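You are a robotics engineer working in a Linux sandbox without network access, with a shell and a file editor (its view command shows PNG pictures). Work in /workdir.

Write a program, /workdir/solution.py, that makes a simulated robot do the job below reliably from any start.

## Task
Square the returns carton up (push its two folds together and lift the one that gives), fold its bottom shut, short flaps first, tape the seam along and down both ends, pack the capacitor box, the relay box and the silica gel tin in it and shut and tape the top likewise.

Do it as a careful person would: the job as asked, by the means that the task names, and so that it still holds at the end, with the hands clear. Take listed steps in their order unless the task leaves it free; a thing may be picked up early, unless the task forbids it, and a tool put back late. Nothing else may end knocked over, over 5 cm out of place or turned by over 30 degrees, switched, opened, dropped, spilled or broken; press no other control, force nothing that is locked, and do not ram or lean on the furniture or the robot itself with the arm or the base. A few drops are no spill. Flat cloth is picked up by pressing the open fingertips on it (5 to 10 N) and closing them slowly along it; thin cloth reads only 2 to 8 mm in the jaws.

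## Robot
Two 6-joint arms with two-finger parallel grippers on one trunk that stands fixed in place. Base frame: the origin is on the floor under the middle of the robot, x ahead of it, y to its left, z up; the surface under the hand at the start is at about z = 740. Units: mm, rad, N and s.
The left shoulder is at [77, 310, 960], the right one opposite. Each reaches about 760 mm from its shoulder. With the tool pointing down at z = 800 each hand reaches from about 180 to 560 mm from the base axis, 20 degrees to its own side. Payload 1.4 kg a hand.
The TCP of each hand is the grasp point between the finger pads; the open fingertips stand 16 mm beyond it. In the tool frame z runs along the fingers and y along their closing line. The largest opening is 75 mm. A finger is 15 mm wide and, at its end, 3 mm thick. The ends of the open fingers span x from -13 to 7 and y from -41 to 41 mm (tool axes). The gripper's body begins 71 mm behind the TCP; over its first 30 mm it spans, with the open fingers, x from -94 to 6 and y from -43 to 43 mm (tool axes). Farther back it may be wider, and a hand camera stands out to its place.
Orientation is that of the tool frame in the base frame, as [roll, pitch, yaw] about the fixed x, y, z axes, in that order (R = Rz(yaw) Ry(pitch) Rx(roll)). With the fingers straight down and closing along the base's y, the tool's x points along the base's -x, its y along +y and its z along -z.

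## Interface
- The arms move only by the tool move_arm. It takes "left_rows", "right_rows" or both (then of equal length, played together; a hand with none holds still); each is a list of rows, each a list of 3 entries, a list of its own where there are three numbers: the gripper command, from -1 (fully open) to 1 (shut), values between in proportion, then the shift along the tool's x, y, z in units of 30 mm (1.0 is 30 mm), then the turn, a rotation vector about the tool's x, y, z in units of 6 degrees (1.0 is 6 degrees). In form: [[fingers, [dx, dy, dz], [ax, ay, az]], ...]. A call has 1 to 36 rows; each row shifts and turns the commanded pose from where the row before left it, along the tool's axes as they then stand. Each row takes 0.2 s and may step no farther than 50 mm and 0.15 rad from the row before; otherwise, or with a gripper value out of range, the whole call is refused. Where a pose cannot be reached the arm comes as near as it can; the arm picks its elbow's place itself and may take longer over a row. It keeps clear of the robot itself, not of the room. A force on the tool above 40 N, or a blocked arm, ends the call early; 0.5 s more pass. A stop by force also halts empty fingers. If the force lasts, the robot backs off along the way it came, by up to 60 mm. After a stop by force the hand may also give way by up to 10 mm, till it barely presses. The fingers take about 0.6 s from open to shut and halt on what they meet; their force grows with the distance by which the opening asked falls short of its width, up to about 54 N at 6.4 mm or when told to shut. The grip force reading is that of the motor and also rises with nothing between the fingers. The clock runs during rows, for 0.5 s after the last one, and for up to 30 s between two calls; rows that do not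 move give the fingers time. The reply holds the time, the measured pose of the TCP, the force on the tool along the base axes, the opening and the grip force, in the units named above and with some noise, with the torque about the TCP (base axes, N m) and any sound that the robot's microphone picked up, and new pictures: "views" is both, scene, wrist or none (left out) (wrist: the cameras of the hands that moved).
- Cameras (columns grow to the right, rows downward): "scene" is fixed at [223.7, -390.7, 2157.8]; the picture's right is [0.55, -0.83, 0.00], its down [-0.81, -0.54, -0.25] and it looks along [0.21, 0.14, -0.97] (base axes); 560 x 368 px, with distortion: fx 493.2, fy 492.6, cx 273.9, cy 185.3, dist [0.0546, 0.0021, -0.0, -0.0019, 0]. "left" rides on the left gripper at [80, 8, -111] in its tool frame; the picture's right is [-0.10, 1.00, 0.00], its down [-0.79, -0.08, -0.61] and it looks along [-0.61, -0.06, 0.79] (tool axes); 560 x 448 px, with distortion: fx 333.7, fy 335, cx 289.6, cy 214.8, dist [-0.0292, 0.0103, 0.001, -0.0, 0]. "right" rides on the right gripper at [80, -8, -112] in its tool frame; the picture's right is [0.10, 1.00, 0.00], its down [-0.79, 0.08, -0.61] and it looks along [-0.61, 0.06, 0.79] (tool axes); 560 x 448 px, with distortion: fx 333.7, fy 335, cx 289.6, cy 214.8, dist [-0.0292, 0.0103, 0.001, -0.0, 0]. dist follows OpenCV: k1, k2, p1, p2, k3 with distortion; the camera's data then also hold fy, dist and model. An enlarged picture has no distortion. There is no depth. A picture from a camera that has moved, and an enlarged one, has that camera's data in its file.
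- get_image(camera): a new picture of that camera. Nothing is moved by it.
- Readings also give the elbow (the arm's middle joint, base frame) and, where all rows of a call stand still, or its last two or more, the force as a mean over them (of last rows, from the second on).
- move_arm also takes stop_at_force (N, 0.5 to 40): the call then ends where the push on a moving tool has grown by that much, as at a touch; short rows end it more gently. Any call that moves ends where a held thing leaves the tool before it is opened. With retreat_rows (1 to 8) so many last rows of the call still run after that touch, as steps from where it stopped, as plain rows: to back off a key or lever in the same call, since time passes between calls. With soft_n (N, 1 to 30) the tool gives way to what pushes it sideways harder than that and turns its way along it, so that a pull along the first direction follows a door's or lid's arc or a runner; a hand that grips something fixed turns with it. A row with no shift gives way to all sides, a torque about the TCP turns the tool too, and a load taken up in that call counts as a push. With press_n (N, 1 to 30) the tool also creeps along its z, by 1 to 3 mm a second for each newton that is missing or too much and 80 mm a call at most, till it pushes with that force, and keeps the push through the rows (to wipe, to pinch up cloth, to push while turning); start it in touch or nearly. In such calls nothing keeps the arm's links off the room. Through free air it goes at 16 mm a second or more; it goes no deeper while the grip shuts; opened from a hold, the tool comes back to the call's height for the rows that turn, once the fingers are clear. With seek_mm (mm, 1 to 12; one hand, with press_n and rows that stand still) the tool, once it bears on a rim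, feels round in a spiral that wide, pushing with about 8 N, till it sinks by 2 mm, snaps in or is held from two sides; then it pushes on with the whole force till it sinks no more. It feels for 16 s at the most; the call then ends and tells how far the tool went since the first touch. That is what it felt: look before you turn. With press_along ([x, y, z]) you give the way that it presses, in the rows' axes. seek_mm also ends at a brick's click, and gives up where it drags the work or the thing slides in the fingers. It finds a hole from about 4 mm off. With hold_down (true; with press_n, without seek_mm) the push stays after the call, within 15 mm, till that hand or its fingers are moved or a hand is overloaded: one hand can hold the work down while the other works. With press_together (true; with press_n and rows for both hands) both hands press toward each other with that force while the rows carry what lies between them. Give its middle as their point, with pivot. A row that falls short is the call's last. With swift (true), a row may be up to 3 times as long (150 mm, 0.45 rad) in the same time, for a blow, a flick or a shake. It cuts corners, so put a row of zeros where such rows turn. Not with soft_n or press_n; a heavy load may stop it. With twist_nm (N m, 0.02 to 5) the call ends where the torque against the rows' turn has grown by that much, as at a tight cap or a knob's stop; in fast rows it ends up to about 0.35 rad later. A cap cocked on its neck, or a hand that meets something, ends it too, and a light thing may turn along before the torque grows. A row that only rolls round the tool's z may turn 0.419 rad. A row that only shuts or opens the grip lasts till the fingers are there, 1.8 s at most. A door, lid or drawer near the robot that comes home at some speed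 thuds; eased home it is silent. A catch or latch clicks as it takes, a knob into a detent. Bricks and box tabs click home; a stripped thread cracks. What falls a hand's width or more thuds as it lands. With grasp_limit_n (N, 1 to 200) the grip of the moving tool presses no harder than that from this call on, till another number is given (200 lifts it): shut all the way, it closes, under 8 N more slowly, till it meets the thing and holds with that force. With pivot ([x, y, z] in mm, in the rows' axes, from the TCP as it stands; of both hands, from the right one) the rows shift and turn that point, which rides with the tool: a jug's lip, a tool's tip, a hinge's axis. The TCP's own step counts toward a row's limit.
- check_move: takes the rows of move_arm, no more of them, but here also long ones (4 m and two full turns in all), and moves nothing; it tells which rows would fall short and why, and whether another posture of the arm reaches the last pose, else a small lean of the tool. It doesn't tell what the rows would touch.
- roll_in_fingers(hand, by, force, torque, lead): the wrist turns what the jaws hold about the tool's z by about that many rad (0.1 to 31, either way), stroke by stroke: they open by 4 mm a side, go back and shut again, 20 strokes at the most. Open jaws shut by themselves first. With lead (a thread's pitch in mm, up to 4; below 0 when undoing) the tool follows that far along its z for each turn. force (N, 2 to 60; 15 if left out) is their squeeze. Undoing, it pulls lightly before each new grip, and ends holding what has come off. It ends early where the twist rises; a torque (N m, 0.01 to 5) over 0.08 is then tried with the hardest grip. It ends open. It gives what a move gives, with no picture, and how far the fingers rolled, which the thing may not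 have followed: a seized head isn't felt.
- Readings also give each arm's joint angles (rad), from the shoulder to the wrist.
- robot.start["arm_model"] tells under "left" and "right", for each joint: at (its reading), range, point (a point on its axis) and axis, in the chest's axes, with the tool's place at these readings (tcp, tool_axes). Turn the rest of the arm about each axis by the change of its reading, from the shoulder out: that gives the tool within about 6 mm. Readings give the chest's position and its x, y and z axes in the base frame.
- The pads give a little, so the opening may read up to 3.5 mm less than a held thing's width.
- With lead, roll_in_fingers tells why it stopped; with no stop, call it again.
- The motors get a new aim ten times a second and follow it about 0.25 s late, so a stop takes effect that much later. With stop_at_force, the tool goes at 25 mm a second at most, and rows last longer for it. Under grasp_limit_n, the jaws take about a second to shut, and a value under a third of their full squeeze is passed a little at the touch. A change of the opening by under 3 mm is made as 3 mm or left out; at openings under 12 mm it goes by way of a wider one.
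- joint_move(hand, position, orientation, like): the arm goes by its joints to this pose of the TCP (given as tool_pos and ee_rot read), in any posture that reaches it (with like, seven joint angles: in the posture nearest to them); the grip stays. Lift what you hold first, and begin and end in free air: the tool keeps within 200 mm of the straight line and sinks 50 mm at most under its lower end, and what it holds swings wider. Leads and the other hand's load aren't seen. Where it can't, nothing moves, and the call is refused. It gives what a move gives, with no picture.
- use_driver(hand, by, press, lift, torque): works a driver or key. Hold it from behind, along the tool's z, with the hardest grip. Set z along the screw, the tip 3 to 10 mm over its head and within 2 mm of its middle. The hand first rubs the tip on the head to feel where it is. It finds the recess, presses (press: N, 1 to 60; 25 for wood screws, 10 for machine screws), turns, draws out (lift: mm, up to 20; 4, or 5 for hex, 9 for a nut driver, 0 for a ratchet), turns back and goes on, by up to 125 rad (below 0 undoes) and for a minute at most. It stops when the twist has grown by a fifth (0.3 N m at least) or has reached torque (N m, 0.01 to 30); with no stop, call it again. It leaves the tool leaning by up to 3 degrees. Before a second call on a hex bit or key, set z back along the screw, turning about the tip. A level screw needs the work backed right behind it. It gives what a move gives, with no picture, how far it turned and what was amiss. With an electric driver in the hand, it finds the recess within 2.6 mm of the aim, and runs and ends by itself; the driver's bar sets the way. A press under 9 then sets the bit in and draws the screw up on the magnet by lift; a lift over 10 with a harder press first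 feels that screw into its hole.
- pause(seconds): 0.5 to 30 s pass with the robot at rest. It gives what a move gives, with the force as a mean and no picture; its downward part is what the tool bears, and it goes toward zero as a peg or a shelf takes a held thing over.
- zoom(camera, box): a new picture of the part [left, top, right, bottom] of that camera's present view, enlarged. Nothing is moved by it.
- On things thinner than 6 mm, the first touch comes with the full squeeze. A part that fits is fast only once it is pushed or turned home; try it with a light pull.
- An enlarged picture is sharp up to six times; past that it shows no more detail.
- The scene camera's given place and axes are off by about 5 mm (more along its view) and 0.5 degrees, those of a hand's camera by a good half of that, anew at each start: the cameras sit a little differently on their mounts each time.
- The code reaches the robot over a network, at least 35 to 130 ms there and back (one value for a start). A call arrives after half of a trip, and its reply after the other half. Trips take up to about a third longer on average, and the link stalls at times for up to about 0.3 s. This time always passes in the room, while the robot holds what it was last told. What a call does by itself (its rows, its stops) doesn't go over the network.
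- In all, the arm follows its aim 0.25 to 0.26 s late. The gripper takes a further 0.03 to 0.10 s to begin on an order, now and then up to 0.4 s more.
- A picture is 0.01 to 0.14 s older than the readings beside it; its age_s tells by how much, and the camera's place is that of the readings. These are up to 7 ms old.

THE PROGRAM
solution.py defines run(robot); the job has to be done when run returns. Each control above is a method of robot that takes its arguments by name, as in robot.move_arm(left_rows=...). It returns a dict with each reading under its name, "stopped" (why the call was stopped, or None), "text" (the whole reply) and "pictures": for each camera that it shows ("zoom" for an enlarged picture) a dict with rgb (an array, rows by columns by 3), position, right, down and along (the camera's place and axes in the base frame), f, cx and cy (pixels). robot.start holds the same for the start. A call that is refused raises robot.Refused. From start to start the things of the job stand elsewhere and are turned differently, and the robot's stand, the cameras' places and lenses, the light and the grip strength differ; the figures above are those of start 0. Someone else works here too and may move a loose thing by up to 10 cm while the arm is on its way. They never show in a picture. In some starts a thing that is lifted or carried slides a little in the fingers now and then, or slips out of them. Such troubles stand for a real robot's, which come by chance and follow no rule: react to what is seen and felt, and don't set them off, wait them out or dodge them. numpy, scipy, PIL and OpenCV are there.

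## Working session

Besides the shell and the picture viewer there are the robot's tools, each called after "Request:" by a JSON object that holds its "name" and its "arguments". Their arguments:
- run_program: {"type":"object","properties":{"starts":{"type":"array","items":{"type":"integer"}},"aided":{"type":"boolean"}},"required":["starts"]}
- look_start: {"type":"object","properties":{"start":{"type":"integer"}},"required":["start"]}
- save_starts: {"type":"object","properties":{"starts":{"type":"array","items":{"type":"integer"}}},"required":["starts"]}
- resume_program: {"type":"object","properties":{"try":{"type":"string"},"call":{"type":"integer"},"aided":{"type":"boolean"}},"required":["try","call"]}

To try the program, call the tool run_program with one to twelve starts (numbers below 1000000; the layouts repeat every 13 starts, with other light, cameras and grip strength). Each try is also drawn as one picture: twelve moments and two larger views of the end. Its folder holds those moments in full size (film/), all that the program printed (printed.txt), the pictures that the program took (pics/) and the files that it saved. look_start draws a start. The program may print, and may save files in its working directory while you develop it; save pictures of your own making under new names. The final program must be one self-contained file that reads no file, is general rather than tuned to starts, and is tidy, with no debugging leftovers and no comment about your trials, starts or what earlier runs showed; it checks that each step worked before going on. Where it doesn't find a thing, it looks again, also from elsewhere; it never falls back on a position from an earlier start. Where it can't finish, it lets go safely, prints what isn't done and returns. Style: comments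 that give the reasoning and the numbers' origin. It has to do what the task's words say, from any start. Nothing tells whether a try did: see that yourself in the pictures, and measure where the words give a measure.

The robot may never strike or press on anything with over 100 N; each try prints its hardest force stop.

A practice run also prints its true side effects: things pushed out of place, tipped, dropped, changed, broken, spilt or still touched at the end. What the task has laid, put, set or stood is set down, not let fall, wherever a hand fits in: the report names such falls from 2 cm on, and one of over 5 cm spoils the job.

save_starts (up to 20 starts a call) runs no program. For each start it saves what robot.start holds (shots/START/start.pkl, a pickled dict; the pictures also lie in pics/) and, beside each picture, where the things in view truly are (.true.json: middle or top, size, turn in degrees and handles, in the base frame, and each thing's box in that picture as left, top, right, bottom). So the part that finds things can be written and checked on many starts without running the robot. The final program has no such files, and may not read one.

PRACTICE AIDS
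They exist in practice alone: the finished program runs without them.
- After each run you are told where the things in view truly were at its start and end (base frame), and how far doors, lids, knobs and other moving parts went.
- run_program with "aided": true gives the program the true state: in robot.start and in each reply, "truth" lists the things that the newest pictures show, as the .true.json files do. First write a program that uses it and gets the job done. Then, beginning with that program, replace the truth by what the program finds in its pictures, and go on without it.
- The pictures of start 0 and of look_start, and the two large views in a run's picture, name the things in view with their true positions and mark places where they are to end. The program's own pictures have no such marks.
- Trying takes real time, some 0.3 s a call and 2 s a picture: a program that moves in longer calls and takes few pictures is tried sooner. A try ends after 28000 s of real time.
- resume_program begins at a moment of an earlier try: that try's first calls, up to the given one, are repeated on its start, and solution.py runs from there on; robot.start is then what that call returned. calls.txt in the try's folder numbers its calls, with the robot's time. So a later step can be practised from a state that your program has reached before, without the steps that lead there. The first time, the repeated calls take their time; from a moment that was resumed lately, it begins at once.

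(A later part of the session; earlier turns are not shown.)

```bash
cd /workdir; diff /tmp/src_079/g_folding.py src/g_folding.py | grep -v '^[<>] *#' | cut -c1-170 | head -20; echo ...; diff /tmp/src_079/b_motion.py src/b_motion.py; diff /tmp/src_079/a_geometry.py src/a_geometry.py; grep -A3 "^== 4 " runs/079_start*/out.txt | cut -c1-220 | head -40; cat dev/trace.py | head -40; cat dev/dbg.py
```

```text
12,14c12
<         if self.carton.skew < 35:
<             self.carton = self.eyes.flat()[0]
<             raise Trouble("the carton's fold did not give")
---
>         self.expect(self.carton.skew >= 35, "the carton's fold did not give")
26,28c24,27
<         rooms = np.min([arms.room("left", *stack(tip("left", down(flat.yaw, lean, min(side, slant)), flat.at(u, 0, 8))
<                                                 for lean, side in ways), others, 1)
<                         for u, slant in ((-245, 0), (-200, 0), (-228, -48))], 0)
---
>         poses = [stack(tip("left", down(flat.yaw, lean, min(side, slant)), flat.at(u, 0, 8)) for lean, side in ways)
>                  for u, slant in ((-245, 0), (-200, 0), (-228, -48))]
>         rooms = np.min([arms.room("left", *pose, others, 1) for pose in poses] + [100 * inverse("left", *poses[1])[1] - 14], 0)
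35c34
<         for yaw in (2, 12, -8):
---
>         for yaw in (2, 12, 20, -8):
50,51c49,52
<         pad = vec(-3, 5, 6)
...
runs/079_start57/out.txt:== 4 fold the bottom's short flaps call=64 t=153 real=332 cpu=8
runs/079_start57/out.txt-   grip {'left': array([ 0., 10., 40.]), 'right': array([ 0., 20., 30.])} {'left': array([90., 20., 30.]), 'right': array([90., 10., 30.])} [7, 10]
runs/079_start57/out.txt-   fit v014_fit C(448,-196,y3,p90,s90) 0.062
runs/079_start57/out.txt-  fold_short_flaps:196 t=168 | l [ 449 -139  894] e=[ 5 -9  6] F=[ 1 -3  2] | r [ 454 -255  892] e=[2 6 4] F=[0 2 3]
--
runs/079_start60/out.txt:== 4 fold the bottom's short flaps call=64 t=158 real=330 cpu=8
runs/079_start60/out.txt-   grip {'left': array([ 0., 10., 40.]), 'right': array([ 0., 20., 30.])} {'left': array([75., 20., 30.]), 'right': array([90., 10., 30.])} [8, 10]
runs/079_start60/out.txt-   fit v014_fit C(453,-193,y6,p90,s86) 0.116
runs/079_start60/out.txt-  fold_short_flaps:196 t=172 | l [ 448 -135  893] e=[ 4 -8  5] F=[ 1 -4  2] | r [ 463 -252  892] e=[1 6 4] F=[0 2 2]
--
runs/079_start62/out.txt:== 4 fold the bottom's short flaps call=82 t=176 real=395 cpu=10
runs/079_start62/out.txt-   grip {'left': array([ 0., 10., 40.]), 'right': array([ 0., 20., 30.])} {'left': array([75., 20., 30.]), 'right': array([90., 10., 30.])} [9, 10]
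runs/079_start62/out.txt-   fit v016_fit C(450,-192,y6,p90,s86) 0.096
runs/079_start62/out.txt-  fold_short_flaps:196 t=190 | l [ 447 -134  895] e=[ 6 -8  6] F=[-1  0  2] | r [ 461 -252  891] e=[2 5 3] F=[0 2 3]
# trace.py RUN_startS t0 t1: tips per call
import sys;sys.path.insert(0,'/workdir/dev')
from dbg import *
f=open(f'/workdir/runs/{sys.argv[1]}/log.pkl','rb');t0,t1=map(float,sys.argv[2:4]);hs=[h for h in HANDS if len(sys.argv)<5 or h[0] in sys.argv[4]]
try:
  while 1:
    c,g,r=pickle.load(f)
    if r['clock']>t1:break
    if r['clock']>t0:
        o=f"{r['clock']:.0f}"
        for h in hs:
            R=Rotation.from_euler('xyz',r[h+'_ee_rot']).as_matrix();p=vec(*r[h+'_tool_pos'])+R@FINGERTIP
            o+=f" | {p.round(1)} cmd {(c[h][0]+c[h][1]@FINGERTIP).round().astype(int)} F{np.round(r[h+'_wrist_force']).astype(int)} w{r[h+'_grip_width']}"
        print(o)
except EOFError:pass
# development harness: loads the parts of the program and adds logging
import sys,glob,pickle,os
for _f in sorted(glob.glob('/workdir/src/*.py')):
    exec(compile(open(_f).read(),_f,'exec'),globals())
np.set_printoptions(precision=1,suppress=True,linewidth=170)
from lib import project,ray as _ray,onz
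_play=Arms.play
WORLD=[]
def _logged(s,paths,settle=1,**k):
    for h,v in paths.items():
        q,m=inverse(h,np.array([a for a,b in v]),np.array([b for a,b in v]))
        if m.min()<.02:print('WARN reach',h,round(m.min(),2),q[m.argmin()]/DEG)
        d=box_gaps(s.balls(h,q),FIXED+WORLD);d[:,[0,1,2,3,10,11,12,13]]=99
        if d.min()<0 and 'stop_at_force' not in k:print('WARN hits',h,round(d.min()),'ball',np.unravel_index(d.argmin(),d.shape)[1],'row',np.unravel_index(d.argmin(),d.shape)[0],'of',len(v))
    n=max(len(v) for v in paths.values())
    B=[s.balls(h,np.array([inverse(h,*paths[h][min(i,len(paths[h])-1)])[0] if h in paths else s.joints(h) for i in range(n)])) for h in HANDS]
    if ball_gap(*B).min()<3:print('WARN arms',round(ball_gap(*B).min()))
    ok=_play(s,paths,settle,**k)
    ex=[l for l in s.reading['text'].split('\n') if l and not l.startswith(('clock','left_','right_','chest')) and 'allow a turn' not in l and 'as was asked' not in l and not re.fullmatch(r'stops so far: \d+.{0,25}',l)]
    if ex:print('   |',*[e[:170] for e in ex])
    pickle.dump((dict(s.command),dict(s.grip),{k:v for k,v in s.reading.items() if k not in('pictures','truth')}),open('log.pkl','ab'))
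    return ok
Arms.play=_logged
def quiet(): sys.stdout=open('out.txt','w',buffering=1)
def resumed(robot,run):
    a=Arms(robot);f=open(glob.glob(f'/workdir/runs/{run:03d}_*' if isinstance(run,int) else f'/workdir/runs/{run}')[0]+'/log.pkl','rb')
    try:
        while True:
            x=pickle.load(f);c,r=x[0],x[-1];g=x[1] if len(x)==3 else {h:1 for h in HANDS}
            if r['clock']<=robot.start['clock']+.3:a.command,a.grip=c,g
    except EOFError:pass
    return a
def one(a,tag,hs=HANDS):
    o=f"{tag} t={a.reading['clock']:.0f}"
    for h in hs:
        o+=f" | {h[0]} {np.round(a.point(h)).astype(int)} e={np.round(a.pose(h)[0]-a.command[h][0]).astype(int)} F={np.round(a.force(h)).astype(int)}"
        if .5<a.width(h)<74:o+=f" w={a.width(h)}"
    print(o)
def truth(a):
    t=a.robot.check_move(right_rows=[[a.grip['right'],[0,0,0],[0,0,0]]]).get('truth') or []
    return {x['name'].replace('returns carton','').strip() or 'carton':x for x in t}
def state(a,tag='',gun=False):
    t=truth(a);o=[]
    for n,x in sorted(t.items()):
        if 'now' in x:
            if abs(x['now'])>=2 and n!='back wall' and not(n=='right wall' and 'left wall' in t):o.append(''.join(w[0] for w in n.replace('back','k').split()).upper()+f"={x['now']:.0f}")
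        elif n=='carton' or gun and 'gun' in n:o.append(f"{n[-3:]}={np.array(x['centre']).astype(int)} y{x['yaw']:.0f} t{x['tilt']}")
        elif 'tape' in n and 'gun' not in n:o.append(str(x))
    print('   S',tag,*o);return t
_n=[0]
def save(a,p,name):
    _n[0]+=1;f=f'v{_n[0]:02d}_{name}';cv2.imwrite(f+'.png',p['rgb'][:,:,::-1]);pickle.dump((p,{k:v for k,v in a.reading.items() if k!='pictures'}),open(f+'.pkl','wb'))
def look(a,pt,size=400,name='s'):
    if not hasattr(a,'sc'):a.sc=a.robot.start['pictures'].get('scene') or a.robot.get_image(camera='scene')['pictures']['scene']
    c=a.sc;u=project(c,pt);w=size*c['f']/((pt-c['position'])@c['along'])/2;hh,ww=c['rgb'].shape[:2];w2=min(w*ww/hh,ww/2);w=min(w,hh/2)
    x=np.clip(u[0],w2,ww-w2);y=np.clip(u[1],w,hh-w)
    save(a,a.robot.zoom(camera='scene',box=[int(x-w2),int(y-w),int(x+w2),int(y+w)])['pictures']['zoom'],name)
def wrist(a,h,name='w'): save(a,a.robot.get_image(camera=h)['pictures'][h],name)
def sleeve(O,M,th=90,bot=(0,0,0,0),top=(0,0,0,0)):
    import geo
    return [b[:3] for b in geo.carton(O,M,th,bot,top)]
def variant():
    # the n-th try since dev/var was emptied
    if os.getcwd()=='/tmp/mock':return int(os.environ.get('V',0))
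    for k in range(99):
        try:os.mkdir(f'/workdir/dev/var/{k}');print('variant',k,os.getcwd());return k
        except FileExistsError:pass
MOCK=os.getcwd().startswith('/tmp/mock')
```

View /workdir/runs/081_start75/film.png

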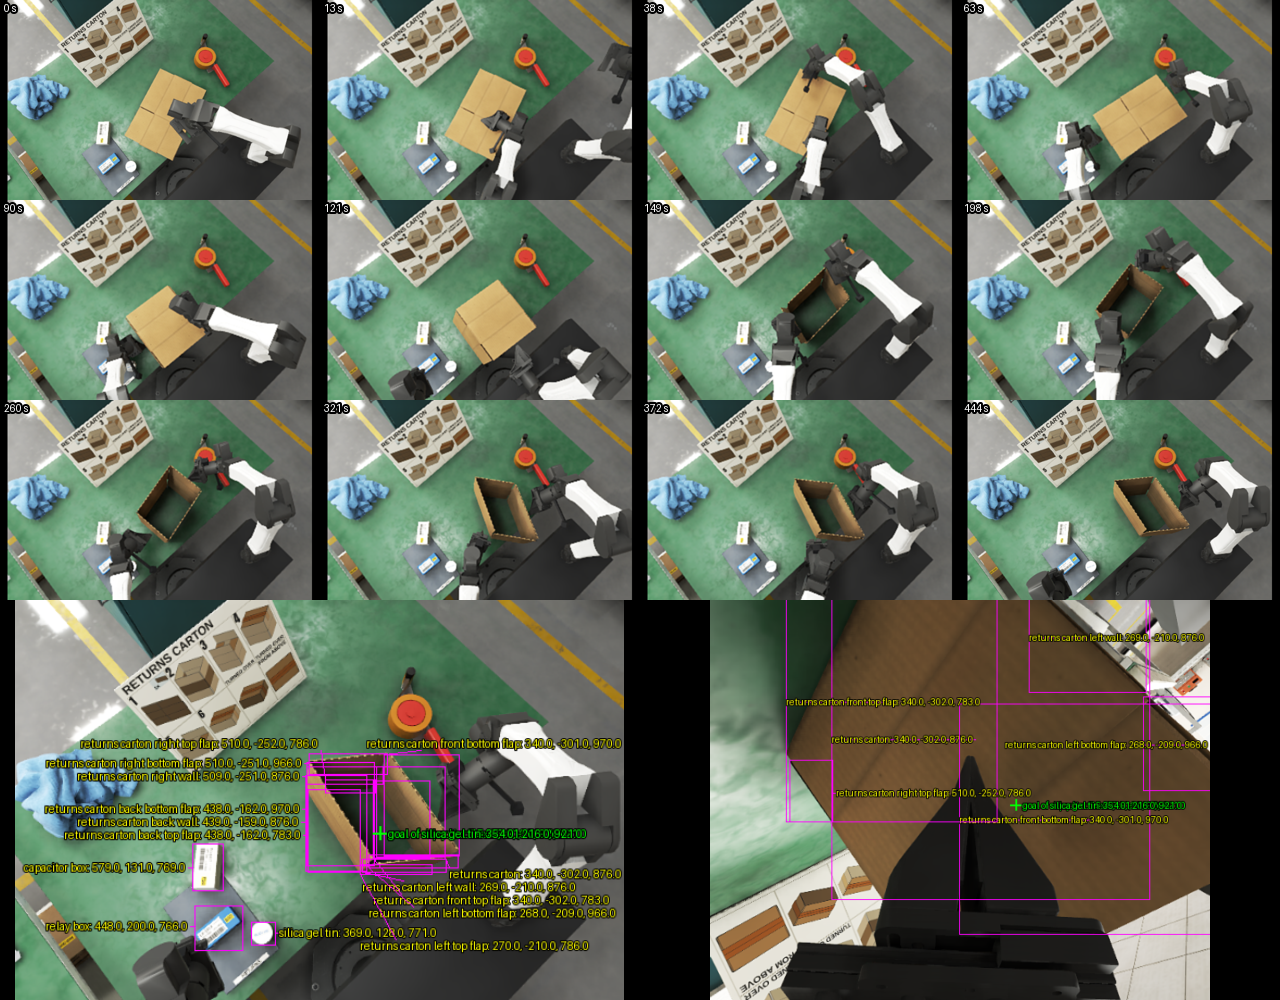

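```bash
cd /workdir; python3 dev/trace.py 081_start75 172 196; python3 dev/trace.py 081_start73 148 167;  python3 dev/trace.py 079_start60 156 173; sed -n '/^== 4 /,$p' runs/081_start75/out.txt | head -8 | cut -c1-200; diff /tmp/src_079/g_folding.py src/g_folding.py | sed -n '/fold_short/,+3p' | head; grep -n "def fold_short" -A42 /tmp/src_079/g_folding.py > /tmp/x1;  grep -n "def fold_short" -A42 src/g_folding.py > /tmp/x2; diff <(cut -d- -f2- /tmp/x1) <(cut -d- -f2- /tmp/x2) | head -20
```

```text
173 | [ 421.5  -55.5 1020.7] cmd [ 420  -55 1022] F[ 2 -2  0] w29.7 | [ 453.4 -313.6 1029. ] cmd [ 453 -312 1028] F[-2  1 -1] w29.7
176 | [314.5 231.8 983.5] cmd [314 232 984] F[2 0 0] w29.7 | [ 379.  -416.6 1035.8] cmd [ 379 -416 1037] F[ 1 -1  0] w29.7
180 | [431.9 -24.3 988.9] cmd [432 -26 989] F[-1  0  1] w0.0 | [ 471.4 -359.5  987.7] cmd [ 471 -358  989] F[-1  0 -2] w0.0
187 | [446.1 -64.7 932.6] cmd [446 -65 933] F[0 2 2] w0.0 | [ 535.8 -329.7  979.6] cmd [ 536 -330  980] F[ 0 -3  4] w0.0
188 | [446.  -65.3 932.6] cmd [446 -65 933] F[0 1 2] w0.0 | [ 535.5 -329.3  979.7] cmd [ 536 -330  980] F[ 1 -3  4] w0.0
194 | [ 404.1  -38.3 1037.1] cmd [ 402  -34 1040] F[1 0 0] w0.0 | [ 532.6 -323.1  978. ] cmd [ 536 -330  980] F[-1 -2  4] w0.0
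195 | [ 404.1  -38.3 1037.2] cmd [ 402  -34 1040] F[ 1 -1  0] w0.0 | [ 521.7 -313.1  971.2] cmd [ 533 -323  978] F[0 0 1] w0.0
150 | [ 420.3  -55.7 1022.2] cmd [ 420  -55 1022] F[-1  1 -2] w29.6 | [ 453.2 -313.9 1028.3] cmd [ 453 -312 1028] F[-2  1 -2] w29.8
152 | [314.2 233.7 983.8] cmd [314 232 984] F[3 0 2] w29.6 | [ 453.3 -313.9 1028.4] cmd [ 453 -312 1028] F[-2  0 -2] w29.8
157 | [429.3 -27.7 990.7] cmd [429 -28 989] F[ 4 -2  2] w0.0 | [ 468.2 -360.7  989.2] cmd [ 467 -360  989] F[-3  1  0] w0.0
165 | [451.1 -67.4 928.3] cmd [451 -67 928] F[1 3 3] w0.0 | [ 574.2 -323.2  982.3] cmd [ 574 -323  982] F[-1 -4  8] w0.0
166 | [450.4 -68.6 927.7] cmd [451 -67 928] F[1 3 4] w0.0 | [ 573.7 -323.2  982. ] cmd [ 574 -323  982] F[-2 -5  6] w0.0
158 | [313.7 232.6 982.9] cmd [314 232 984] F[ 0  0 -1] w29.7 | [ 377.5 -415.7 1037.3] cmd [ 379 -416 1037] F[1 0 1] w29.7
162 | [434.3 -25.6 989.2] cmd [437 -26 989] F[-2  1 -1] w0.0 | [ 468.6 -358.3  989.1] cmd [ 468 -359  989] F[-3  1 -1] w0.0
172 | [ 447.6 -135.3  893.4] cmd [ 443 -127  888] F[ 1 -4  2] w0.0 | [ 463.  -252.2  892.3] cmd [ 462 -258  888] F[0 2 2] w0.0
== 4 fold the bottom's short flaps call=93 t=176 real=233 cpu=14
   grip {'left': array([ 0., 10., 40.]), 'right': array([ 0., 20., 20.])} {'left': array([75., 20., 30.]), 'right': array([90., 10., 30.])} [6, 10]
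   fit v016_fit C(452,-193,y7,p90,s83) 0.144
   | stopped in row 28 (right hand): the force on the tool passed its limit at 41 N (the readings are from after the stop); the commanded pose is now the measured one
  fold_short_flaps:223 STOP t=187 | l [446 -65 933] e=[0 0 0] F=[0 2 2] | r [ 536 -330  980] e=[0 0 0] F=[ 0 -3  4]
   T  KBF=4 KTF=4 [ 389 -225  876] y12 t90 mid=[ 474. -207.] LW=90
Trying to fold the bottom's short flaps: a short flap is blocked.
  back_off:29 t=188 | l [446 -65 933] e=[0 0 0] F=[0 1 2]
1c1
< 159:    def fold_short_flaps(self):
---
> 186:    def fold_short_flaps(self):
```

```bash
cd /workdir; grep -n "def stand_up" -A40 /tmp/src_071/g_folding.py | cut -c1-190; for s in runs/071_start*; do echo $s; sed -n '/^== 2 /,/^== 5 /p' $s/out.txt | grep "^   T\|Trying" | cut -c1-100 | sed -n '1p;$p'; done | head -50
```

```text
150:    def stand_up(self):
151-        """Lifts the near end by its upper flap. The far lower edge slides in until the carton's
152-        weight is over it; from there on the carton turns about that edge."""
153-        arms, lying = self.arms, self.carton
154-        if lying.pitch > 45:
155-            return
156-        upright = self.free_spot(lying.but(pitch=90, yaw=FOLD_YAW, skew=max(lying.skew, 70)), 25)
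157-        edge = lying.but(pitch=45).outline()[..., 2].argmin()
158-        start, end = (c.outline().reshape(-1, 3)[edge] for c in (lying, upright))
159-        way = []
160-        for pitch in (0, 12, 24, 36, 48, 58, 68, 78, 87):
161-            t = min(pitch / 58, 1)
162-            c = lying.but(pitch=pitch, yaw=lying.yaw + t * (FOLD_YAW - lying.yaw), skew=lying.skew + t * (upright.skew - lying.skew))
163-            x, y, _ = start + t * (end - start) - c.outline().reshape(-1, 3)[edge]
164-            # The flap bends a little on the way, which spares the wrist a third of the turn.
165-            way.append(c.moved(x=x, y=y).bent(FAR, np.interp(pitch, (0, 12, 75, 87), (-15, -5, 7, 19))))
166-
167-        stages = [(c, 0) for c in way[::2]] + [(way[0], 52), (way[-1], 52)]
168-        grips = list(itertools.product(range(-60, 91, 30), range(-60, 61, 15), (1, -1)))
169-        rooms = np.array([np.min([arms.room(hand, *stack(c.pinch(FAR, *grip, back=back) for grip in grips),
170-                                            self.others() + c.boxes(FAR), 0) for c, back in stages], 0) for hand in HANDS])
171-        # Held in the middle and straight on, the carton is least inclined to twist.
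172-        hand, grip = np.unravel_index(np.argmax(np.minimum(rooms, 22) - np.abs(grips) @ vec(0.1, 0.12, 0)), rooms.shape)
173-        print("   grip", HANDS[hand], grips[grip], rooms[hand, grip], upright.middle)
174-        hand, grip = HANDS[hand], grips[grip]
175-        self.eyes.make_way(np.array([c.outline() for c in way]), self.boxes(), [OTHER[hand]])
176-        self.take_flaps({hand: (FAR, *grip, -15)})
177-        # Carried a little high, the lower edge slides without catching on the mat.
178-        poses = [c.pinch(FAR, *grip) for c in (*way[1:], way[-1])]
179-        arms.move(*[{hand: (p + up * Z, R)} for (p, R), up in zip(poses, (3, 8, 12, 12, 12, 12, 10, 6, 0))], step=15)
180-        self.carton = upright
181-        self.leave_flaps([hand])
182-        self.look(lying, skew=8)
183-        self.expect(self.carton.pitch > 45, "the carton did not stand up")
184-
185-    def fold_short_flaps(self):
186-        """A fingertip on each short flap pushes it in beyond square, so that it stays nearly shut.
187-        Pushing off the middle, toward the sharp corners, squares a skewed carton on the way."""
188-        self.bring(FOLD_YAW, 45)
189-        arms, carton = self.arms, self.carton
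190-        # Over the goods there is room for 115 degrees: the flap's edge then comes down to 64 mm.
runs/071_start39
   T  KBF=16 [ 362 -171  878] y10 t86 mid=[ 446. -191.] FTF=5 LW=66 RBF=-4
   T  [ 373 -221  876] y9 t90 mid=[ 459. -211.] LBF=76 LW=88 RBF=82
runs/071_start40
   T  [ 415 -218  742] y14 t0 mid=[ 425. -259.] LW=60
   T end cap[470 149 769]y34t0 [ 370 -189  876] y-11 t90 mid=[ 450. -223.] LW=77 rel[350 190 766]y-1
runs/071_start41
Trying to stand it up: an arm was stopped on its way.
   T end cap[422  82 767]y-87t8 [ 374 -246  742] y-8 t0 mid=[ 368. -286.] LW=62 rel[549 168 766]y-68
runs/071_start42
Trying to stand it up: the carton has been moved.
   T end KBF=7 cap[585 170 769]y16t0 [ 360 -169  876] y7 t90 mid=[ 444. -192.] LW=67 rel[505 101 766
runs/071_start43
   T  KBF=18 [ 371 -242  875] y12 t84 mid=[ 458. -244.] FTF=6 LW=76
   T end cap[499 -38 769]y-115t0 [ 345 -230  876] y4 t90 mid=[ 431. -244.] LW=76 rel[448  64 766]y-1
runs/071_start44
   T  KBF=16 [ 368 -179  874] y11 t84 mid=[ 455. -184.] FTF=7 LW=75
   T  KTF=6 [ 392 -198  876] y16 t90 mid=[ 476. -177.] FBF=-13 LBF=78 LW=88 RBF=76
runs/071_start46
   T  KBF=22 [ 389 -207  875] y11 t86 mid=[ 475. -219.] FTF=12 LW=71 RBF=-5
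   T end KBF=7 cap[507 168 769]y-67t0 [ 385 -282  877] y19 t82 mid=[ 471. -290.] LW=65 rel[387 141 7
runs/071_start47
Trying to stand it up: an arm was stopped on its way.
   T end cap[573   7 769]y3t0 [ 376 -277  878] y4 t81 mid=[ 459. -302.] LW=69 rel[480 104 766]y-108t
runs/071_start48
runs/071_start49
   T  KBF=17 [ 373 -182  874] y8 t82 mid=[ 460. -188.] FTF=6 LW=78
   T end cap[579 131 769]y138t7 [ 397 -152  876] y22 t90 mid=[ 480. -126.] LBF=37 LW=85 rel[448 200 
runs/071_start50
Trying to stand it up: an arm was stopped on its way.
   T end KBF=7 cap[646  77 769]y-45t0 [ 317 -291  875] y-8 t87 mid=[ 387. -342.] LW=62 rel[532 140 7
runs/071_start51
   T  KBF=14 [ 362 -193  881] y12 t86 mid=[ 448. -201.] FTF=6 LW=72
   T end cap[714 235 765]y-141t4 [ 359 -186  870] y77 t87 mid=[ 437. -149.] FBF=-11 FTF=-28 LBF=7 LW
```

```bash
cd /workdir; for s in 66 68 70 71 72 73 74 75 77; do echo "--- $s"; sed -n '/^== 2 /,/^== 5 /p' runs/081_start$s/out.txt | grep "^   T\|Trying\|^== \|look" | cut -c1-100 | head -14; done
```

```text
--- 66
== 2 stand it up call=145 t=268 real=321 cpu=19
Trying to stand it up: a flap is not in the jaws.
  look t=293 C(391,-218,y37,p0,s72)
   T  [ 359 -200  745] y37 t2 mid=[ 378. -225.] LW=68
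  look t=322 C(435,-203,y-7,p90,s73)
   T  [ 344 -174  876] y-8 t90 mid=[ 424. -207.] LW=76
== 3 square it up call=170 t=322 real=385 cpu=25
   T  [ 361 -248  884] y-6 t92 mid=[ 440. -213.] LBF=-22 LW=120
   T  [ 353 -214  879] y5 t90 mid=[ 440. -211.] LBF=-21 LW=87
  look t=362 C(448,-201,y5,p90,s80)
   T  [ 351 -205  876] y6 t90 mid=[ 438. -206.] LBF=-9 LW=83
Trying to square it up: the carton does not stay square.
  look t=370 C(448,-201,y5,p90,s79)
   T  [ 351 -205  876] y6 t90 mid=[ 438. -206.] LBF=-9 LW=83
--- 68
== 2 stand it up call=76 t=129 real=162 cpu=10
  look t=158 C(511,-167,y3,p90,s53)
   T  [ 435 -126  876] y4 t90 mid=[ 512. -166.] LW=58
== 3 square it up call=87 t=158 real=205 cpu=14
   T  KBF=6 [ 383 -241  888] y-2 t88 mid=[ 461. -203.] LBF=-14 LW=118
   T  KBF=6 [ 370 -209  884] y8 t90 mid=[ 457. -204.] LBF=-16 LW=86
  look t=198 C(456,-199,y8,p90,s77)
   T  KBF=6 [ 368 -193  876] y8 t90 mid=[ 455. -195.] LBF=-4 LW=80
Trying to square it up: the carton does not stay square.
  look t=208 C(456,-200,y8,p90,s78)
   T  KBF=6 [ 368 -193  876] y8 t90 mid=[ 455. -195.] LBF=-4 LW=80
   T  KBF=5 [ 377 -246  880] y-6 t89 mid=[ 452. -203.] LBF=-17 LW=127
   T  KBF=5 [ 363 -206  878] y7 t90 mid=[ 450. -200.] LBF=-20 LW=87
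  look t=249 C(451,-192,y7,p90,s81)
--- 70
== 2 stand it up call=48 t=81 real=104 cpu=7
  look t=109 C(435,-191,y5,p90,s73)
   T  [ 346 -168  876] y5 t90 mid=[ 432. -183.] LW=75
== 3 square it up call=59 t=109 real=137 cpu=9
   T  [ 374 -235  879] y-3 t87 mid=[ 452. -197.] LBF=-14 LW=120
   T  [ 357 -204  877] y5 t90 mid=[ 444. -198.] LBF=-16 LW=89
  look t=147 C(444,-198,y8,p90,s86)
   T  [ 355 -198  876] y6 t90 mid=[ 442. -193.] LW=87
== 4 fold the bottom's short flaps call=73 t=147 real=203 cpu=11
   T  KTF=6 [ 367 -219  876] y27 t90 mid=[ 452. -203.] FBF=-7 LBF=30 LW=73
Trying to fold the bottom's short flaps: a short flap is blocked.
  look t=176 C(445,-187,y29,p90,s71)
   T  KTF=5 [ 357 -192  876] y28 t90 mid=[ 443. -179.] FBF=-4 LBF=15 LW=70
  look t=196 C(409,-207,y50,p90,s71)
--- 71
== 2 stand it up call=50 t=86 real=105 cpu=7
Trying to stand it up: the carton has been moved.
  look t=102 C(504,-4,y16,p0,s69)
   T  [493  28 742] y15 t0 mid=[501.  -3.] LW=68
  look t=134 C(425,-198,y5,p90,s74)
   T  [ 337 -176  876] y5 t90 mid=[ 422. -192.] LW=74
== 3 square it up call=72 t=134 real=160 cpu=13
   T  [ 377 -240  879] y-4 t89 mid=[ 453. -199.] LBF=-18 LW=123
   T  [ 364 -210  877] y6 t90 mid=[ 450. -200.] LBF=-20 LW=91
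  look t=173 C(458,-197,y8,p90,s85)
   T  [ 367 -198  876] y8 t90 mid=[ 454. -193.] LBF=-7 LW=85
== 4 fold the bottom's short flaps call=86 t=173 real=224 cpu=15
   T  [ 369 -212  876] y7 t90 mid=[ 456. -205.] LBF=124 LW=88 RBF=123
   T  [ 369 -213  876] y7 t90 mid=[ 456. -206.] LBF=75 LW=88 RBF=75
--- 72
== 2 stand it up call=75 t=127 real=153 cpu=10
  look t=156 C(430,-195,y1,p90,s70)
   T  KBF=7 [ 350 -156  876] y1 t90 mid=[ 433. -181.] LW=72
== 3 square it up call=86 t=156 real=189 cpu=14
   T  KBF=7 [ 389 -240  888] y-2 t86 mid=[ 464. -197.] LBF=-11 LW=122
   T  KBF=7 [ 368 -212  885] y7 t90 mid=[ 454. -201.] LBF=-16 LW=90
  look t=194 C(501,-73,y33,p90,s65)
   T  KBF=7 [417 -74 876] y33 t90 mid=[502. -58.] LBF=-4 LW=67
Trying to square it up: the carton does not stay square.
  look t=208 C(502,-74,y33,p90,s66)
   T  KBF=7 [417 -74 876] y33 t90 mid=[502. -58.] LBF=-4 LW=67
   T  KBF=7 [ 392 -243  886] y-3 t86 mid=[ 464. -196.] LBF=-12 LW=127
   T  KBF=7 [ 370 -207  883] y7 t90 mid=[ 456. -197.] LBF=-17 LW=90
  look t=252 C(467,-168,y17,p90,s82)
--- 73
== 2 stand it up call=48 t=85 real=106 cpu=7
  look t=113 C(425,-193,y1,p90,s69)
   T  [ 341 -163  876] y0 t90 mid=[ 423. -191.] LW=71
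== 3 square it up call=60 t=113 real=138 cpu=10
   T  [ 370 -249  880] y-5 t88 mid=[ 448. -211.] LBF=-16 LW=122
   T  [ 361 -205  877] y6 t90 mid=[ 448. -198.] LBF=-18 LW=89
  look t=152 C(448,-194,y7,p90,s86)
   T  [ 361 -199  876] y6 t90 mid=[ 448. -193.] LBF=-6 LW=88
== 4 fold the bottom's short flaps call=74 t=152 real=203 cpu=12
   T  [ 374 -218  876] y25 t90 mid=[ 460. -203.] FBF=-6 LBF=30 LW=75
Trying to fold the bottom's short flaps: a short flap is blocked.
  look t=183 C(448,-190,y26,p90,s77)
   T  [ 362 -207  876] y26 t90 mid=[ 446. -186.] LBF=15 LW=78
  look t=205 C(421,-199,y41,p90,s77)
--- 74
== 2 stand it up call=99 t=173 real=209 cpu=14
  look t=208 C(420,-203,y2,p90,s65)
   T  [ 334 -160  876] y1 t90 mid=[ 415. -192.] LW=67
== 3 square it up call=111 t=208 real=251 cpu=20
   T  LBF=-14 LW=122
   T  LBF=-17 LW=90
  look t=246 C(451,-203,y8,p90,s80)
   T  [ 360 -192  876] y7 t90 mid=[ 447. -193.] LBF=-5 LW=82
Trying to square it up: the carton does not stay square.
  look t=256 C(451,-203,y7,p90,s80)
   T  [ 360 -192  876] y7 t90 mid=[ 447. -193.] LBF=-5 LW=82
   T  [ 374 -271  882] y-6 t89 mid=[ 448. -227.] LBF=-18 LW=127 RBF=4
   T  [ 365 -211  879] y6 t90 mid=[ 451. -201.] LBF=-20 LW=91
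  look t=299 C(459,-205,y9,p90,s85)
--- 75
== 2 stand it up call=69 t=114 real=145 cpu=10
  look t=139 C(432,-191,y5,p90,s75)
   T  KBF=4 [ 344 -176  876] y3 t90 mid=[ 430. -191.] LW=77
== 3 square it up call=79 t=139 real=175 cpu=12
   T  KBF=4 [ 372 -234  880] y-6 t89 mid=[ 450. -198.] LBF=-18 LW=121
   T  KBF=4 [ 361 -202  877] y4 t90 mid=[ 448. -198.] LBF=-18 LW=89
  look t=176 C(451,-192,y7,p90,s83)
   T  KBF=4 [ 362 -196  876] y5 t90 mid=[ 449. -193.] LBF=-6 LW=87
== 4 fold the bottom's short flaps call=93 t=176 real=233 cpu=14
   T  KBF=4 KTF=4 [ 389 -225  876] y12 t90 mid=[ 474. -207.] LW=90
Trying to fold the bottom's short flaps: a short flap is blocked.
  look t=202 C(464,-184,y12,p90,s88)
   T  KBF=4 [ 378 -202  876] y13 t90 mid=[ 463. -184.] LW=89
  look t=224 C(447,-191,y7,p90,s88)
--- 77
== 2 stand it up call=51 t=88 real=118 cpu=10
  look t=113 C(418,-201,y11,p90,s70)
   T  [ 331 -188  876] y11 t90 mid=[ 417. -197.] LW=73
== 3 square it up call=61 t=113 real=149 cpu=13
   T  [ 376 -254  878] y-5 t88 mid=[ 452. -213.] LBF=-18 LW=124
   T  [ 368 -216  877] y6 t89 mid=[ 454. -204.] LBF=-21 LW=92
  look t=150 C(453,-198,y7,p90,s91)
   T  [ 367 -206  876] y7 t90 mid=[ 453. -195.] LBF=-7 LW=90
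== 4 fold the bottom's short flaps call=75 t=150 real=211 cpu=15
   T  [ 371 -206  876] y6 t90 mid=[ 458. -200.] LBF=123 LW=88 RBF=126
   T  [ 371 -206  876] y6 t90 mid=[ 458. -200.] LBF=75 LW=88 RBF=76
  look t=192 C(459,-203,y6,p90,s87)
   T  [ 371 -206  876] y6 t90 mid=[ 458. -200.] LBF=75 LW=88 RBF=76
== 5 fold the bottom's far flap call=86 t=192 real=260 cpu=16
```

```bash
cd /workdir; for s in 65 66; do echo "--- $s"; sed -n '/^== 1 /,/^== 2 /p' runs/081_start$s/out.txt | grep -v "fit v\|back_off\|slide:" | cut -c1-170 | head -48; done
```

```text
--- 65
== 1 open the carton call=15 t=26 real=29 cpu=5
  shove C(380,-320,y2,p0,s2) -> C(380,-320,y2,p0,s2) [(array([-160., -100.,   10.]), array([ 0.4,  0.3, -0.8])), (array([160., 100.,  10.]), array([ 0.,  0., -1.]))]
  land:94 STOP t=35 | l [469 -41 754] e=[0 0 0] F=[1 0 2]
   land left 754
  land:94 STOP t=38 | r [ 512 -415  753] e=[0 0 0] F=[2 0 2]
   land right 753
  look t=62 C(387,-329,y5,p0,s2)
   T 
  land:94 STOP t=69 | l [ 365 -104  742] e=[0 0 0] F=[1 0 2]
   land left 742
  land:94 STOP t=72 | r [ 408 -557  743] e=[0 0 0] F=[1 0 2]
   land right 743
  lift_fold:79 t=77 | l [ 361 -105  743] e=[-4 12 -8] F=[ 1  3 -1] | r [ 410 -511  742] e=[  5 -24   5] F=[ 0 -8  3]
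   T 
  swing:69 t=80 | l [ 355 -103  743] e=[ -2  22 -13] F=[ 2 13  4] | r [ 425 -502  764] e=[ 21 -42   6] F=[  1 -12   0]
   T 
  swing:69 t=84 | l [ 340 -101  743] e=[-10  35 -22] F=[ 0 17  6] | r [ 437 -490  765] e=[ 34 -64   5] F=[  4 -18   1]
   T  LW=10
  swing:69 t=88 | l [326 -97 741] e=[-12   9  -3] F=[-3  6  5] | r [ 416 -480  851] e=[ 13 -23   8] F=[ 2 -8  2]
   T  LW=10
  lift_fold:95 t=92 | l [323 -77 743] e=[-1 -1  0] F=[ 2 -2 -3] | r [ 419 -517  853] e=[0 2 0] F=[-1  1  0]
   T 
  lift_fold:95 t=94 | l [321 -53 783] e=[ 0 -1 -1] F=[ 0 -1  0] | r [ 421 -560  892] e=[-1  2 -1] F=[-1  2  0]
   T 
  look t=98 C(370,-298,y10,p0,s4)
   T 
Trying to open the carton: the carton's fold did not give.
  look t=102 C(370,-297,y10,p0,s4)
   T 
  land:94 STOP t=118 | l [330 -74 741] e=[0 0 0] F=[ 1 -1  0]
   land left 741
  land:94 STOP t=121 | r [ 410 -524  743] e=[0 0 0] F=[-2  1  1]
   land right 743
  lift_fold:79 t=125 | l [329 -76 742] e=[-4 12 -9] F=[-1  5  1] | r [ 411 -477  742] e=[  9 -23   5] F=[ 0 -6  1]
   T 
  swing:69 t=129 | l [326 -75 742] e=[ -4  20 -13] F=[-1 12  4] | r [ 419 -470  763] e=[ 21 -42   6] F=[  3 -14   1]
   T 
  swing:69 t=133 | l [310 -74 742] e=[-18  37 -26] F=[-4 20  8] | r [ 435 -452  766] e=[ 43 -68   5] F=[  6 -21   2]
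   T  LW=10
  swing:69 t=137 | l [300 -71 740] e=[-10   8  -4] F=[-1  5  6] | r [ 411 -447  852] e=[ 14 -24  10] F=[ 3 -8  2]
   T  LW=11
  lift_fold:95 t=140 | l [295 -50 741] e=[-1  1 -1] F=[ 1  0 -1] | r [ 417 -486  855] e=[-2  0  0] F=[-2  1  1]
   T 
  lift_fold:95 t=143 | l [292 -25 780] e=[ 1  0 -1] F=[ 2 -1 -2] | r [ 422 -531  895] e=[-3  0  0] F=[-1  1  0]
   T 
  look t=146 C(356,-265,y14,p0,s4)
   T 
Trying to open the carton: the carton's fold did not give.
--- 66
== 1 open the carton call=15 t=26 real=29 cpu=5
  shove C(460,-260,y12,p0,s2) -> C(460,-260,y12,p0,s2) [(array([-160., -100.,   10.]), array([ 0.4,  0. , -0.9])), (array([160., 100.,  10.]), array([ 0. ,  0.4, -0.9]))]
  land:94 STOP t=36 | l [368 -13 748] e=[0 0 0] F=[0 2 2]
   land left 748
  land:94 STOP t=39 | r [ 408 -385  748] e=[0 0 0] F=[-1  0  1]
   land right 748
  look t=64 C(457,-271,y14,p0,s2)
   T  [ 425 -190  742] y15 t0 mid=[ 425. -190.]
  land:94 STOP t=73 | l [402 -53 726] e=[0 0 0] F=[ 1 -1  0]
   land left 726
  land:94 STOP t=77 | r [ 514 -494  741] e=[0 0 0] F=[1 0 2]
   land right 741
  lift_fold:79 t=81 | l [399 -53 727] e=[-5 13 -9] F=[0 7 2] | r [ 520 -455  741] e=[ 19 -31   5] F=[ 3 -9 -1]
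   T  [ 423 -179  742] y17 t0 mid=[ 448. -260.]
  swing:69 t=84 | l [393 -54 727] e=[ -7  19 -13] F=[-2 12  4] | r [ 527 -446  762] e=[ 29 -41   6] F=[  3 -11   0]
   T  [ 421 -178  742] y19 t0 mid=[ 448. -257.] LW=9
  swing:69 t=88 | l [379 -56 729] e=[-16  30 -22] F=[-4 18  8] | r [ 538 -434  764] e=[ 47 -65   6] F=[  8 -19   2]
   T  [ 421 -174  742] y21 t0 mid=[ 451. -252.] LW=10
  swing:69 t=93 | l [367 -54 726] e=[-11   7  -5] F=[-2  5  4] | r [ 515 -428  849] e=[ 20 -25   9] F=[ 5 -9  1]
   T  [ 405 -175  764] y20 t11 mid=[ 433. -253.] LW=13
  lift_fold:95 t=96 | l [362 -35 727] e=[ 0 -1 -1] F=[ 0  1 -1] | r [ 525 -465  850] e=[ 0  2 -1] F=[-2  1  0]
   T  [ 404 -175  742] y19 t0 mid=[ 432. -255.]
  lift_fold:95 t=99 | l [355 -11 767] e=[-1  0  0] F=[ 1 -1  0] | r [ 536 -508  891] e=[1 0 1] F=[-2  2 -1]
   T  [ 404 -175  742] y19 t0 mid=[ 432. -255.]
  look t=99 C(442,-253,y19,p0,s2)
   T  [ 404 -175  742] y19 t0 mid=[ 432. -255.]
Trying to open the carton: the carton's fold did not give.
  look t=111 C(443,-254,y18,p0,s2)
   T  [ 404 -175  742] y19 t0 mid=[ 432. -255.]
  land:94 STOP t=129 | l [371 -41 724] e=[0 0 0] F=[-1  1  1]
   land left 724
  land:94 STOP t=132 | r [ 519 -474  741] e=[0 0 0] F=[ 2 -1  2]
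   land right 741
  lift_fold:79 t=137 | l [369 -41 725] e=[-7 12 -9] F=[-1  6  1] | r [ 520 -432  742] e=[ 21 -29   6] F=[ 3 -8 -1]
   T  [ 402 -165  742] y21 t0 mid=[ 432. -244.]
  swing:69 t=140 | l [359 -44 725] e=[-14  16 -13] F=[-4 10  5] | r [ 528 -423  763] e=[ 33 -39   8] F=[  7 -11   0]
   T  [ 404 -162  742] y23 t0 mid=[ 437. -239.] LW=10
  swing:69 t=145 | l [349 -47 727] e=[-19  32 -26] F=[-5 21 10] | r [ 541 -408  765] e=[ 59 -67   7] F=[  7 -19   3]
   T  [ 403 -159  742] y26 t0 mid=[ 440. -234.] LW=11
  swing:69 t=149 | l [339 -45 725] e=[-12   7  -5] F=[-5  8  7] | r [ 514 -407  851] e=[ 22 -24  11] F=[ 4 -8  1]
   T  [ 386 -161  765] y25 t11 mid=[ 421. -236.] LW=12
  lift_fold:95 t=153 | l [332 -26 727] e=[0 0 0] F=[ 1 -1 -1] | r [ 526 -442  854] e=[0 2 1] F=[-2  1 -1]
   T  [ 385 -162  742] y24 t0 mid=[ 420. -240.]
  lift_fold:95 t=156 | l [325  -4 766] e=[ 1 -2 -1] F=[ 1 -1 -1] | r [ 542 -485  895] e=[2 0 1] F=[-2  0 -2]
   T  [ 385 -162  742] y24 t0 mid=[ 420. -240.]
  look t=156 C(429,-237,y23,p0,s2)
   T  [ 385 -162  742] y24 t0 mid=[ 420. -240.]
Trying to open the carton: the carton's fold did not give.
```

```bash
cd /workdir; for s in 67 68 69 70 71 72 73 74 75 77; do echo "--- $s"; sed -n '/^== 1 /,/^== 2 /p' runs/081_start$s/out.txt | grep -A1 "swing:" | grep -v "^--" | paste - - | sed 's/swing:69//; s/mid=.*\]//' | cut -c1-190 | sed -n '2,4p;8p'; done;  sed -n '/^== 1 /,/^== 2 /p' runs/081_start66/out.txt | grep -A1 "swing:" | grep -v "^--" | paste - - | sed 's/swing:69//; s/mid=.*\]//' | cut -c1-190 | tail -10
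```

```text
--- 67
   t=76 | l [355 -28 762] e=[ 20  45 -23] F=[-1 21 15] | r [ 466 -402  768] e=[ 42 -69   5] F=[  6 -22   3]	   T  [ 393 -127  742] y14 t0  LW=11
   t=80 | l [355 -25 761] e=[ 6 11 -3] F=[-6 12 14] | r [ 439 -380  848] e=[ 10 -16   5] F=[ 1 -4  0]	   T  [ 386 -130  742] y10 t0  LW=40
   t=82 | l [355 -24 761] e=[5 6 1] F=[-4  6 11] | r [ 432 -344  884] e=[  9 -14   5] F=[ 3 -4  2]	   T  [ 386 -131  742] y10 t0  LW=57
   t=90 | l [354 -20 763] e=[5 1 4] F=[-5  7  9] | r [ 398 -178  889] e=[  4 -11   3] F=[ 1 -5  1]	   T  [ 386 -154  749] y9 t3  LW=128
--- 68
   t=95 | l [ 432 -103  744] e=[ 12  37 -22] F=[ 0 23 12] | r [ 515 -501  770] e=[ 36 -79   7] F=[  4 -23   3]	   T  [ 455 -215  742] y10 t0  LW=10
   t=99 | l [ 425 -103  742] e=[ 0  7 -2] F=[-5 11 11] | r [ 488 -480  851] e=[ 11 -23   7] F=[ 3 -8  3]	   T  [ 441 -221  742] y8 t0  LW=40
   t=101 | l [ 424 -103  742] e=[5 4 1] F=[-2 11 11] | r [ 485 -442  887] e=[  9 -20   7] F=[ 2 -6  5]	   T  [ 441 -222  743] y8 t0  LW=57
   t=109 | l [ 425 -101  742] e=[4 0 4] F=[-1  2  2] | r [ 468 -269  888] e=[  1 -12   1] F=[-1 -4  1]	   T  [ 444 -226  745] y9 t2  LW=120
--- 69
   t=84 | l [ 367 -149  753] e=[  7  36 -23] F=[ 1 20 12] | r [ 450 -533  767] e=[ 36 -73   6] F=[  3 -20   1]	   T  [ 393 -253  742] y9 t0  LW=11
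   t=89 | l [ 357 -149  752] e=[-4  6 -1] F=[-2  7 10] | r [ 420 -510  849] e=[  9 -20   6] F=[ 3 -6  1]	   T  [ 377 -259  742] y7 t0  LW=40
   t=91 | l [ 356 -149  753] e=[4 3 2] F=[0 6 8] | r [ 418 -471  885] e=[  8 -15   6] F=[ 1 -5  3]	   T  [ 377 -259  742] y8 t0  LW=59
   t=98 | l [ 355 -146  754] e=[ 4 -1  5] F=[0 3 2] | r [ 409 -306  889] e=[ -1 -15   3] F=[-1 -5  1]	   T  [ 386 -268  747] y10 t2  LW=123
--- 70
   t=47 | l [448  -3 758] e=[ 20  42 -22] F=[ 2 22 10] | r [ 520 -393  766] e=[ 28 -76   2] F=[  3 -24   4]	   T  [ 471 -113  742] y9 t0  LW=10
   t=51 | l [450   1 756] e=[ 8 11 -3] F=[-2  9  9] | r [ 501 -368  845] e=[  7 -17   3] F=[ 3 -7  3]	   T  [ 466 -115  742] y6 t0  LW=39
   t=54 | l [450   3 756] e=[5 6 1] F=[1 5 8] | r [ 497 -330  882] e=[  5 -13   4] F=[ 1 -5  3]	   T  [ 466 -115  742] y6 t0  LW=57
   t=61 | l [449   7 758] e=[4 0 4] F=[-1  6  7] | r [ 477 -167  887] e=[  0 -14   2] F=[-1 -5  0]	   T  [ 465 -132  749] y5 t2  LW=124
--- 71
   t=51 | l [474 123 744] e=[ 27  46 -17] F=[-2 24  7] | r [ 522 -266  768] e=[ 14 -80  -1] F=[  1 -27   5]	   T  [483   9 742] y8 t0  LW=10
   t=55 | l [475 129 743] e=[ 9 14 -1] F=[-5  9  9] | r [ 517 -241  846] e=[  1 -20   3] F=[ 3 -6  2]	   T  [482   8 742] y7 t0  LW=38
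   t=57 | l [476 130 743] e=[7 7 2] F=[-1  4  5] | r [ 514 -205  883] e=[  0 -17   4] F=[ 0 -6  4]	   T  [483   8 742] y8 t0  LW=55
   t=65 | l [474 135 743] e=[4 3 4] F=[0 0 2] | r [501 -32 889] e=[ 2 -9  3] F=[-1 -5  0]	   T  [486   1 747] y9 t2  LW=122
--- 72
   t=92 | l [445 -63 751] e=[  6  26 -16] F=[ 3 23 10] | r [ 509 -448  764] e=[ 23 -75   2] F=[  1 -22   2]	   T  [ 467 -166  742] y8 t0  LW=10
   t=96 | l [441 -60 749] e=[-2  6 -2] F=[1 8 7] | r [ 489 -423  845] e=[  3 -16   3] F=[ 2 -5  1]	   T  [ 458 -168  742] y6 t0  LW=39
   t=98 | l [441 -59 749] e=[2 2 2] F=[2 6 6] | r [ 487 -385  880] e=[  3 -12   3] F=[ 2 -3  2]	   T  [ 458 -168  742] y6 t0  LW=56
   t=106 | l [441 -57 749] e=[1 0 4] F=[1 2 3] | r [ 475 -224  887] e=[ -1 -16   3] F=[-2 -5  4]	   T  [ 461 -174  744] y7 t1  LTF=5 LW=118
--- 73
   t=49 | l [417 -98 749] e=[ 18  38 -22] F=[ 2 23 15] | r [ 467 -490  768] e=[ 30 -76   6] F=[  2 -23   4]	   T  [ 433 -209  742] y5 t0  LW=11
   t=54 | l [412 -97 748] e=[ 2  8 -2] F=[-1  9 10] | r [ 445 -466  848] e=[ 10 -19   6] F=[-1 -6  1]	   T  [ 421 -214  742] y3 t0  LW=41
   t=56 | l [412 -97 748] e=[6 4 1] F=[0 6 8] | r [ 444 -426  884] e=[  8 -15   6] F=[ 2 -5  2]	   T  [ 421 -214  743] y3 t0  LW=59
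   t=64 | l [412 -94 748] e=[4 0 4] F=[0 3 4] | r [ 441 -262  889] e=[  0 -16   3] F=[-1 -4  1]	   T  [ 425 -224  747] y4 t2  LW=123
--- 74
   t=138 | l [ 379 -138  747] e=[  3  24 -17] F=[ 2 21  8] | r [ 440 -527  762] e=[ 27 -73   6] F=[  2 -21   2]	   T  [ 394 -246  742] y7 t0  LW=10
   t=142 | l [ 374 -136  744] e=[-3  5 -2] F=[1 7 3] | r [ 419 -507  846] e=[  9 -22   7] F=[ 3 -5  1]	   T  [ 383 -248  747] y5 t2  LW=34
   t=144 | l [ 374 -136  744] e=[1 1 2] F=[2 6 5] | r [ 414 -459  878] e=[  4 -10   3] F=[ 2 -3  2]	   T  [ 381 -248  742] y5 t0  LW=58
   t=152 | l [ 374 -135  744] e=[ 0 -1  4] F=[0 2 3] | r [ 402 -299  884] e=[ -3 -14   2] F=[ 0 -5  2]	   T  [ 383 -256  744] y5 t1  LTF=4 LW=119
--- 75
   t=81 | l [407   8 745] e=[  0  41 -22] F=[ 1 25  8] | r [ 394 -389  765] e=[  5 -73  -1] F=[ -2 -24   4]	   T  [ 413 -106  742] y-5 t0  LW=11
   t=85 | l [398  13 744] e=[-5 10 -2] F=[-1  8  6] | r [ 388 -362  845] e=[  1 -17   3] F=[ 1 -6  0]	   T  [ 395 -107  742] y-4 t0  LW=40
   t=87 | l [398  13 744] e=[2 3 1] F=[-1  4  3] | r [ 391 -326  880] e=[ -1 -15   3] F=[-2 -4  2]	   T  [ 395 -107  742] y-4 t0  LW=57
   t=94 | l [398  15 745] e=[ 1 -1  4] F=[2 2 2] | r [ 406 -165  884] e=[-10 -17   0] F=[-2 -4  0]	   T  [ 393 -128  750] y-5 t3  LW=127
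--- 77
   t=52 | l [475  -8 745] e=[ 34  44 -17] F=[ 2 25 12] | r [ 496 -406  769] e=[ 14 -80   2] F=[ -2 -24   3]	   T  [ 482 -121  742] y3 t0  LW=10
   t=56 | l [478  -3 745] e=[12 12  0] F=[-1  9  3] | r [ 487 -380  848] e=[  5 -20   3] F=[-1 -6  0]	   T  [ 478 -122  742] y1 t0  LW=38
   t=59 | l [479  -2 744] e=[8 6 2] F=[-1  6  4] | r [ 486 -343  884] e=[  4 -18   4] F=[ 2 -6  4]	   T  [ 478 -123  742] y1 t0  LW=55
   t=66 | l [480  -1 743] e=[6 0 5] F=[-2  5  3] | r [ 488 -169  889] e=[ 3 -9  2] F=[-2 -3  0]	   T  [ 480 -136  748] y2 t2  LW=122
   t=228 | l [435 -42 729] e=[  0  21 -12] F=[ 0 12  4] | r [ 537 -443  763] e=[ 22 -46   6] F=[  4 -15   0]	   T  [ 455 -167  742] y14 t0  LW=10
   t=232 | l [417 -46 731] e=[-12  35 -22] F=[-2 22 10] | r [ 553 -429  766] e=[ 45 -79   5] F=[  7 -24   3]	   T  [ 453 -164  742] y18 t0  LW=11
   t=237 | l [403 -43 728] e=[-12   8  -4] F=[-2  6  5] | r [ 520 -410  844] e=[  8 -15   3] F=[ 4 -4  1]	   T  [ 436 -167  742] y16 t0  LW=39
   t=239 | l [403 -42 727] e=[ 0  3 -1] F=[1 4 2] | r [ 511 -371  880] e=[  6 -11   4] F=[ 3 -4  3]	   T  [ 436 -167  742] y17 t0  LW=58
   t=241 | l [404 -41 725] e=[2 1 1] F=[-1  1  1] | r [ 504 -334  900] e=[  6 -10   4] F=[ 2 -4  2]	   T  [ 438 -166  743] y18 t1  LW=72
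   t=243 | l [406 -40 724] e=[2 0 2] F=[2 0 2] | r [ 495 -291  909] e=[ 5 -9  6] F=[-1 -2  4]	   T  [ 439 -164  743] y19 t1  LW=87
   t=245 | l [407 -41 723] e=[ 2 -2  2] F=[ 1 -1  0] | r [ 485 -242  901] e=[ 3 -4  2] F=[ 0 -2  2]	   T  [ 440 -163  744] y19 t1  LW=105
   t=247 | l [407 -41 722] e=[ 0 -2  3] F=[-2  2  2] | r [ 475 -211  887] e=[  1 -12   3] F=[ 0 -3  2]	   T  [ 447 -172  747] y19 t2  LW=121
   t=259 | l [407 -42 723] e=[ 1 -2  4] F=[-1  4  3] | r [ 486 -255  902] e=[1 0 0] F=[2 0 0]	   T  [ 444 -166  742] y18 t0  LW=102
   t=262 | l [406 -42 724] e=[ 0 -1  4] F=[-2  8  7] | r [ 497 -313  899] e=[1 0 0] F=[-2 -1  0]	   T  [ 444 -166  742] y18 t0  LW=83
```

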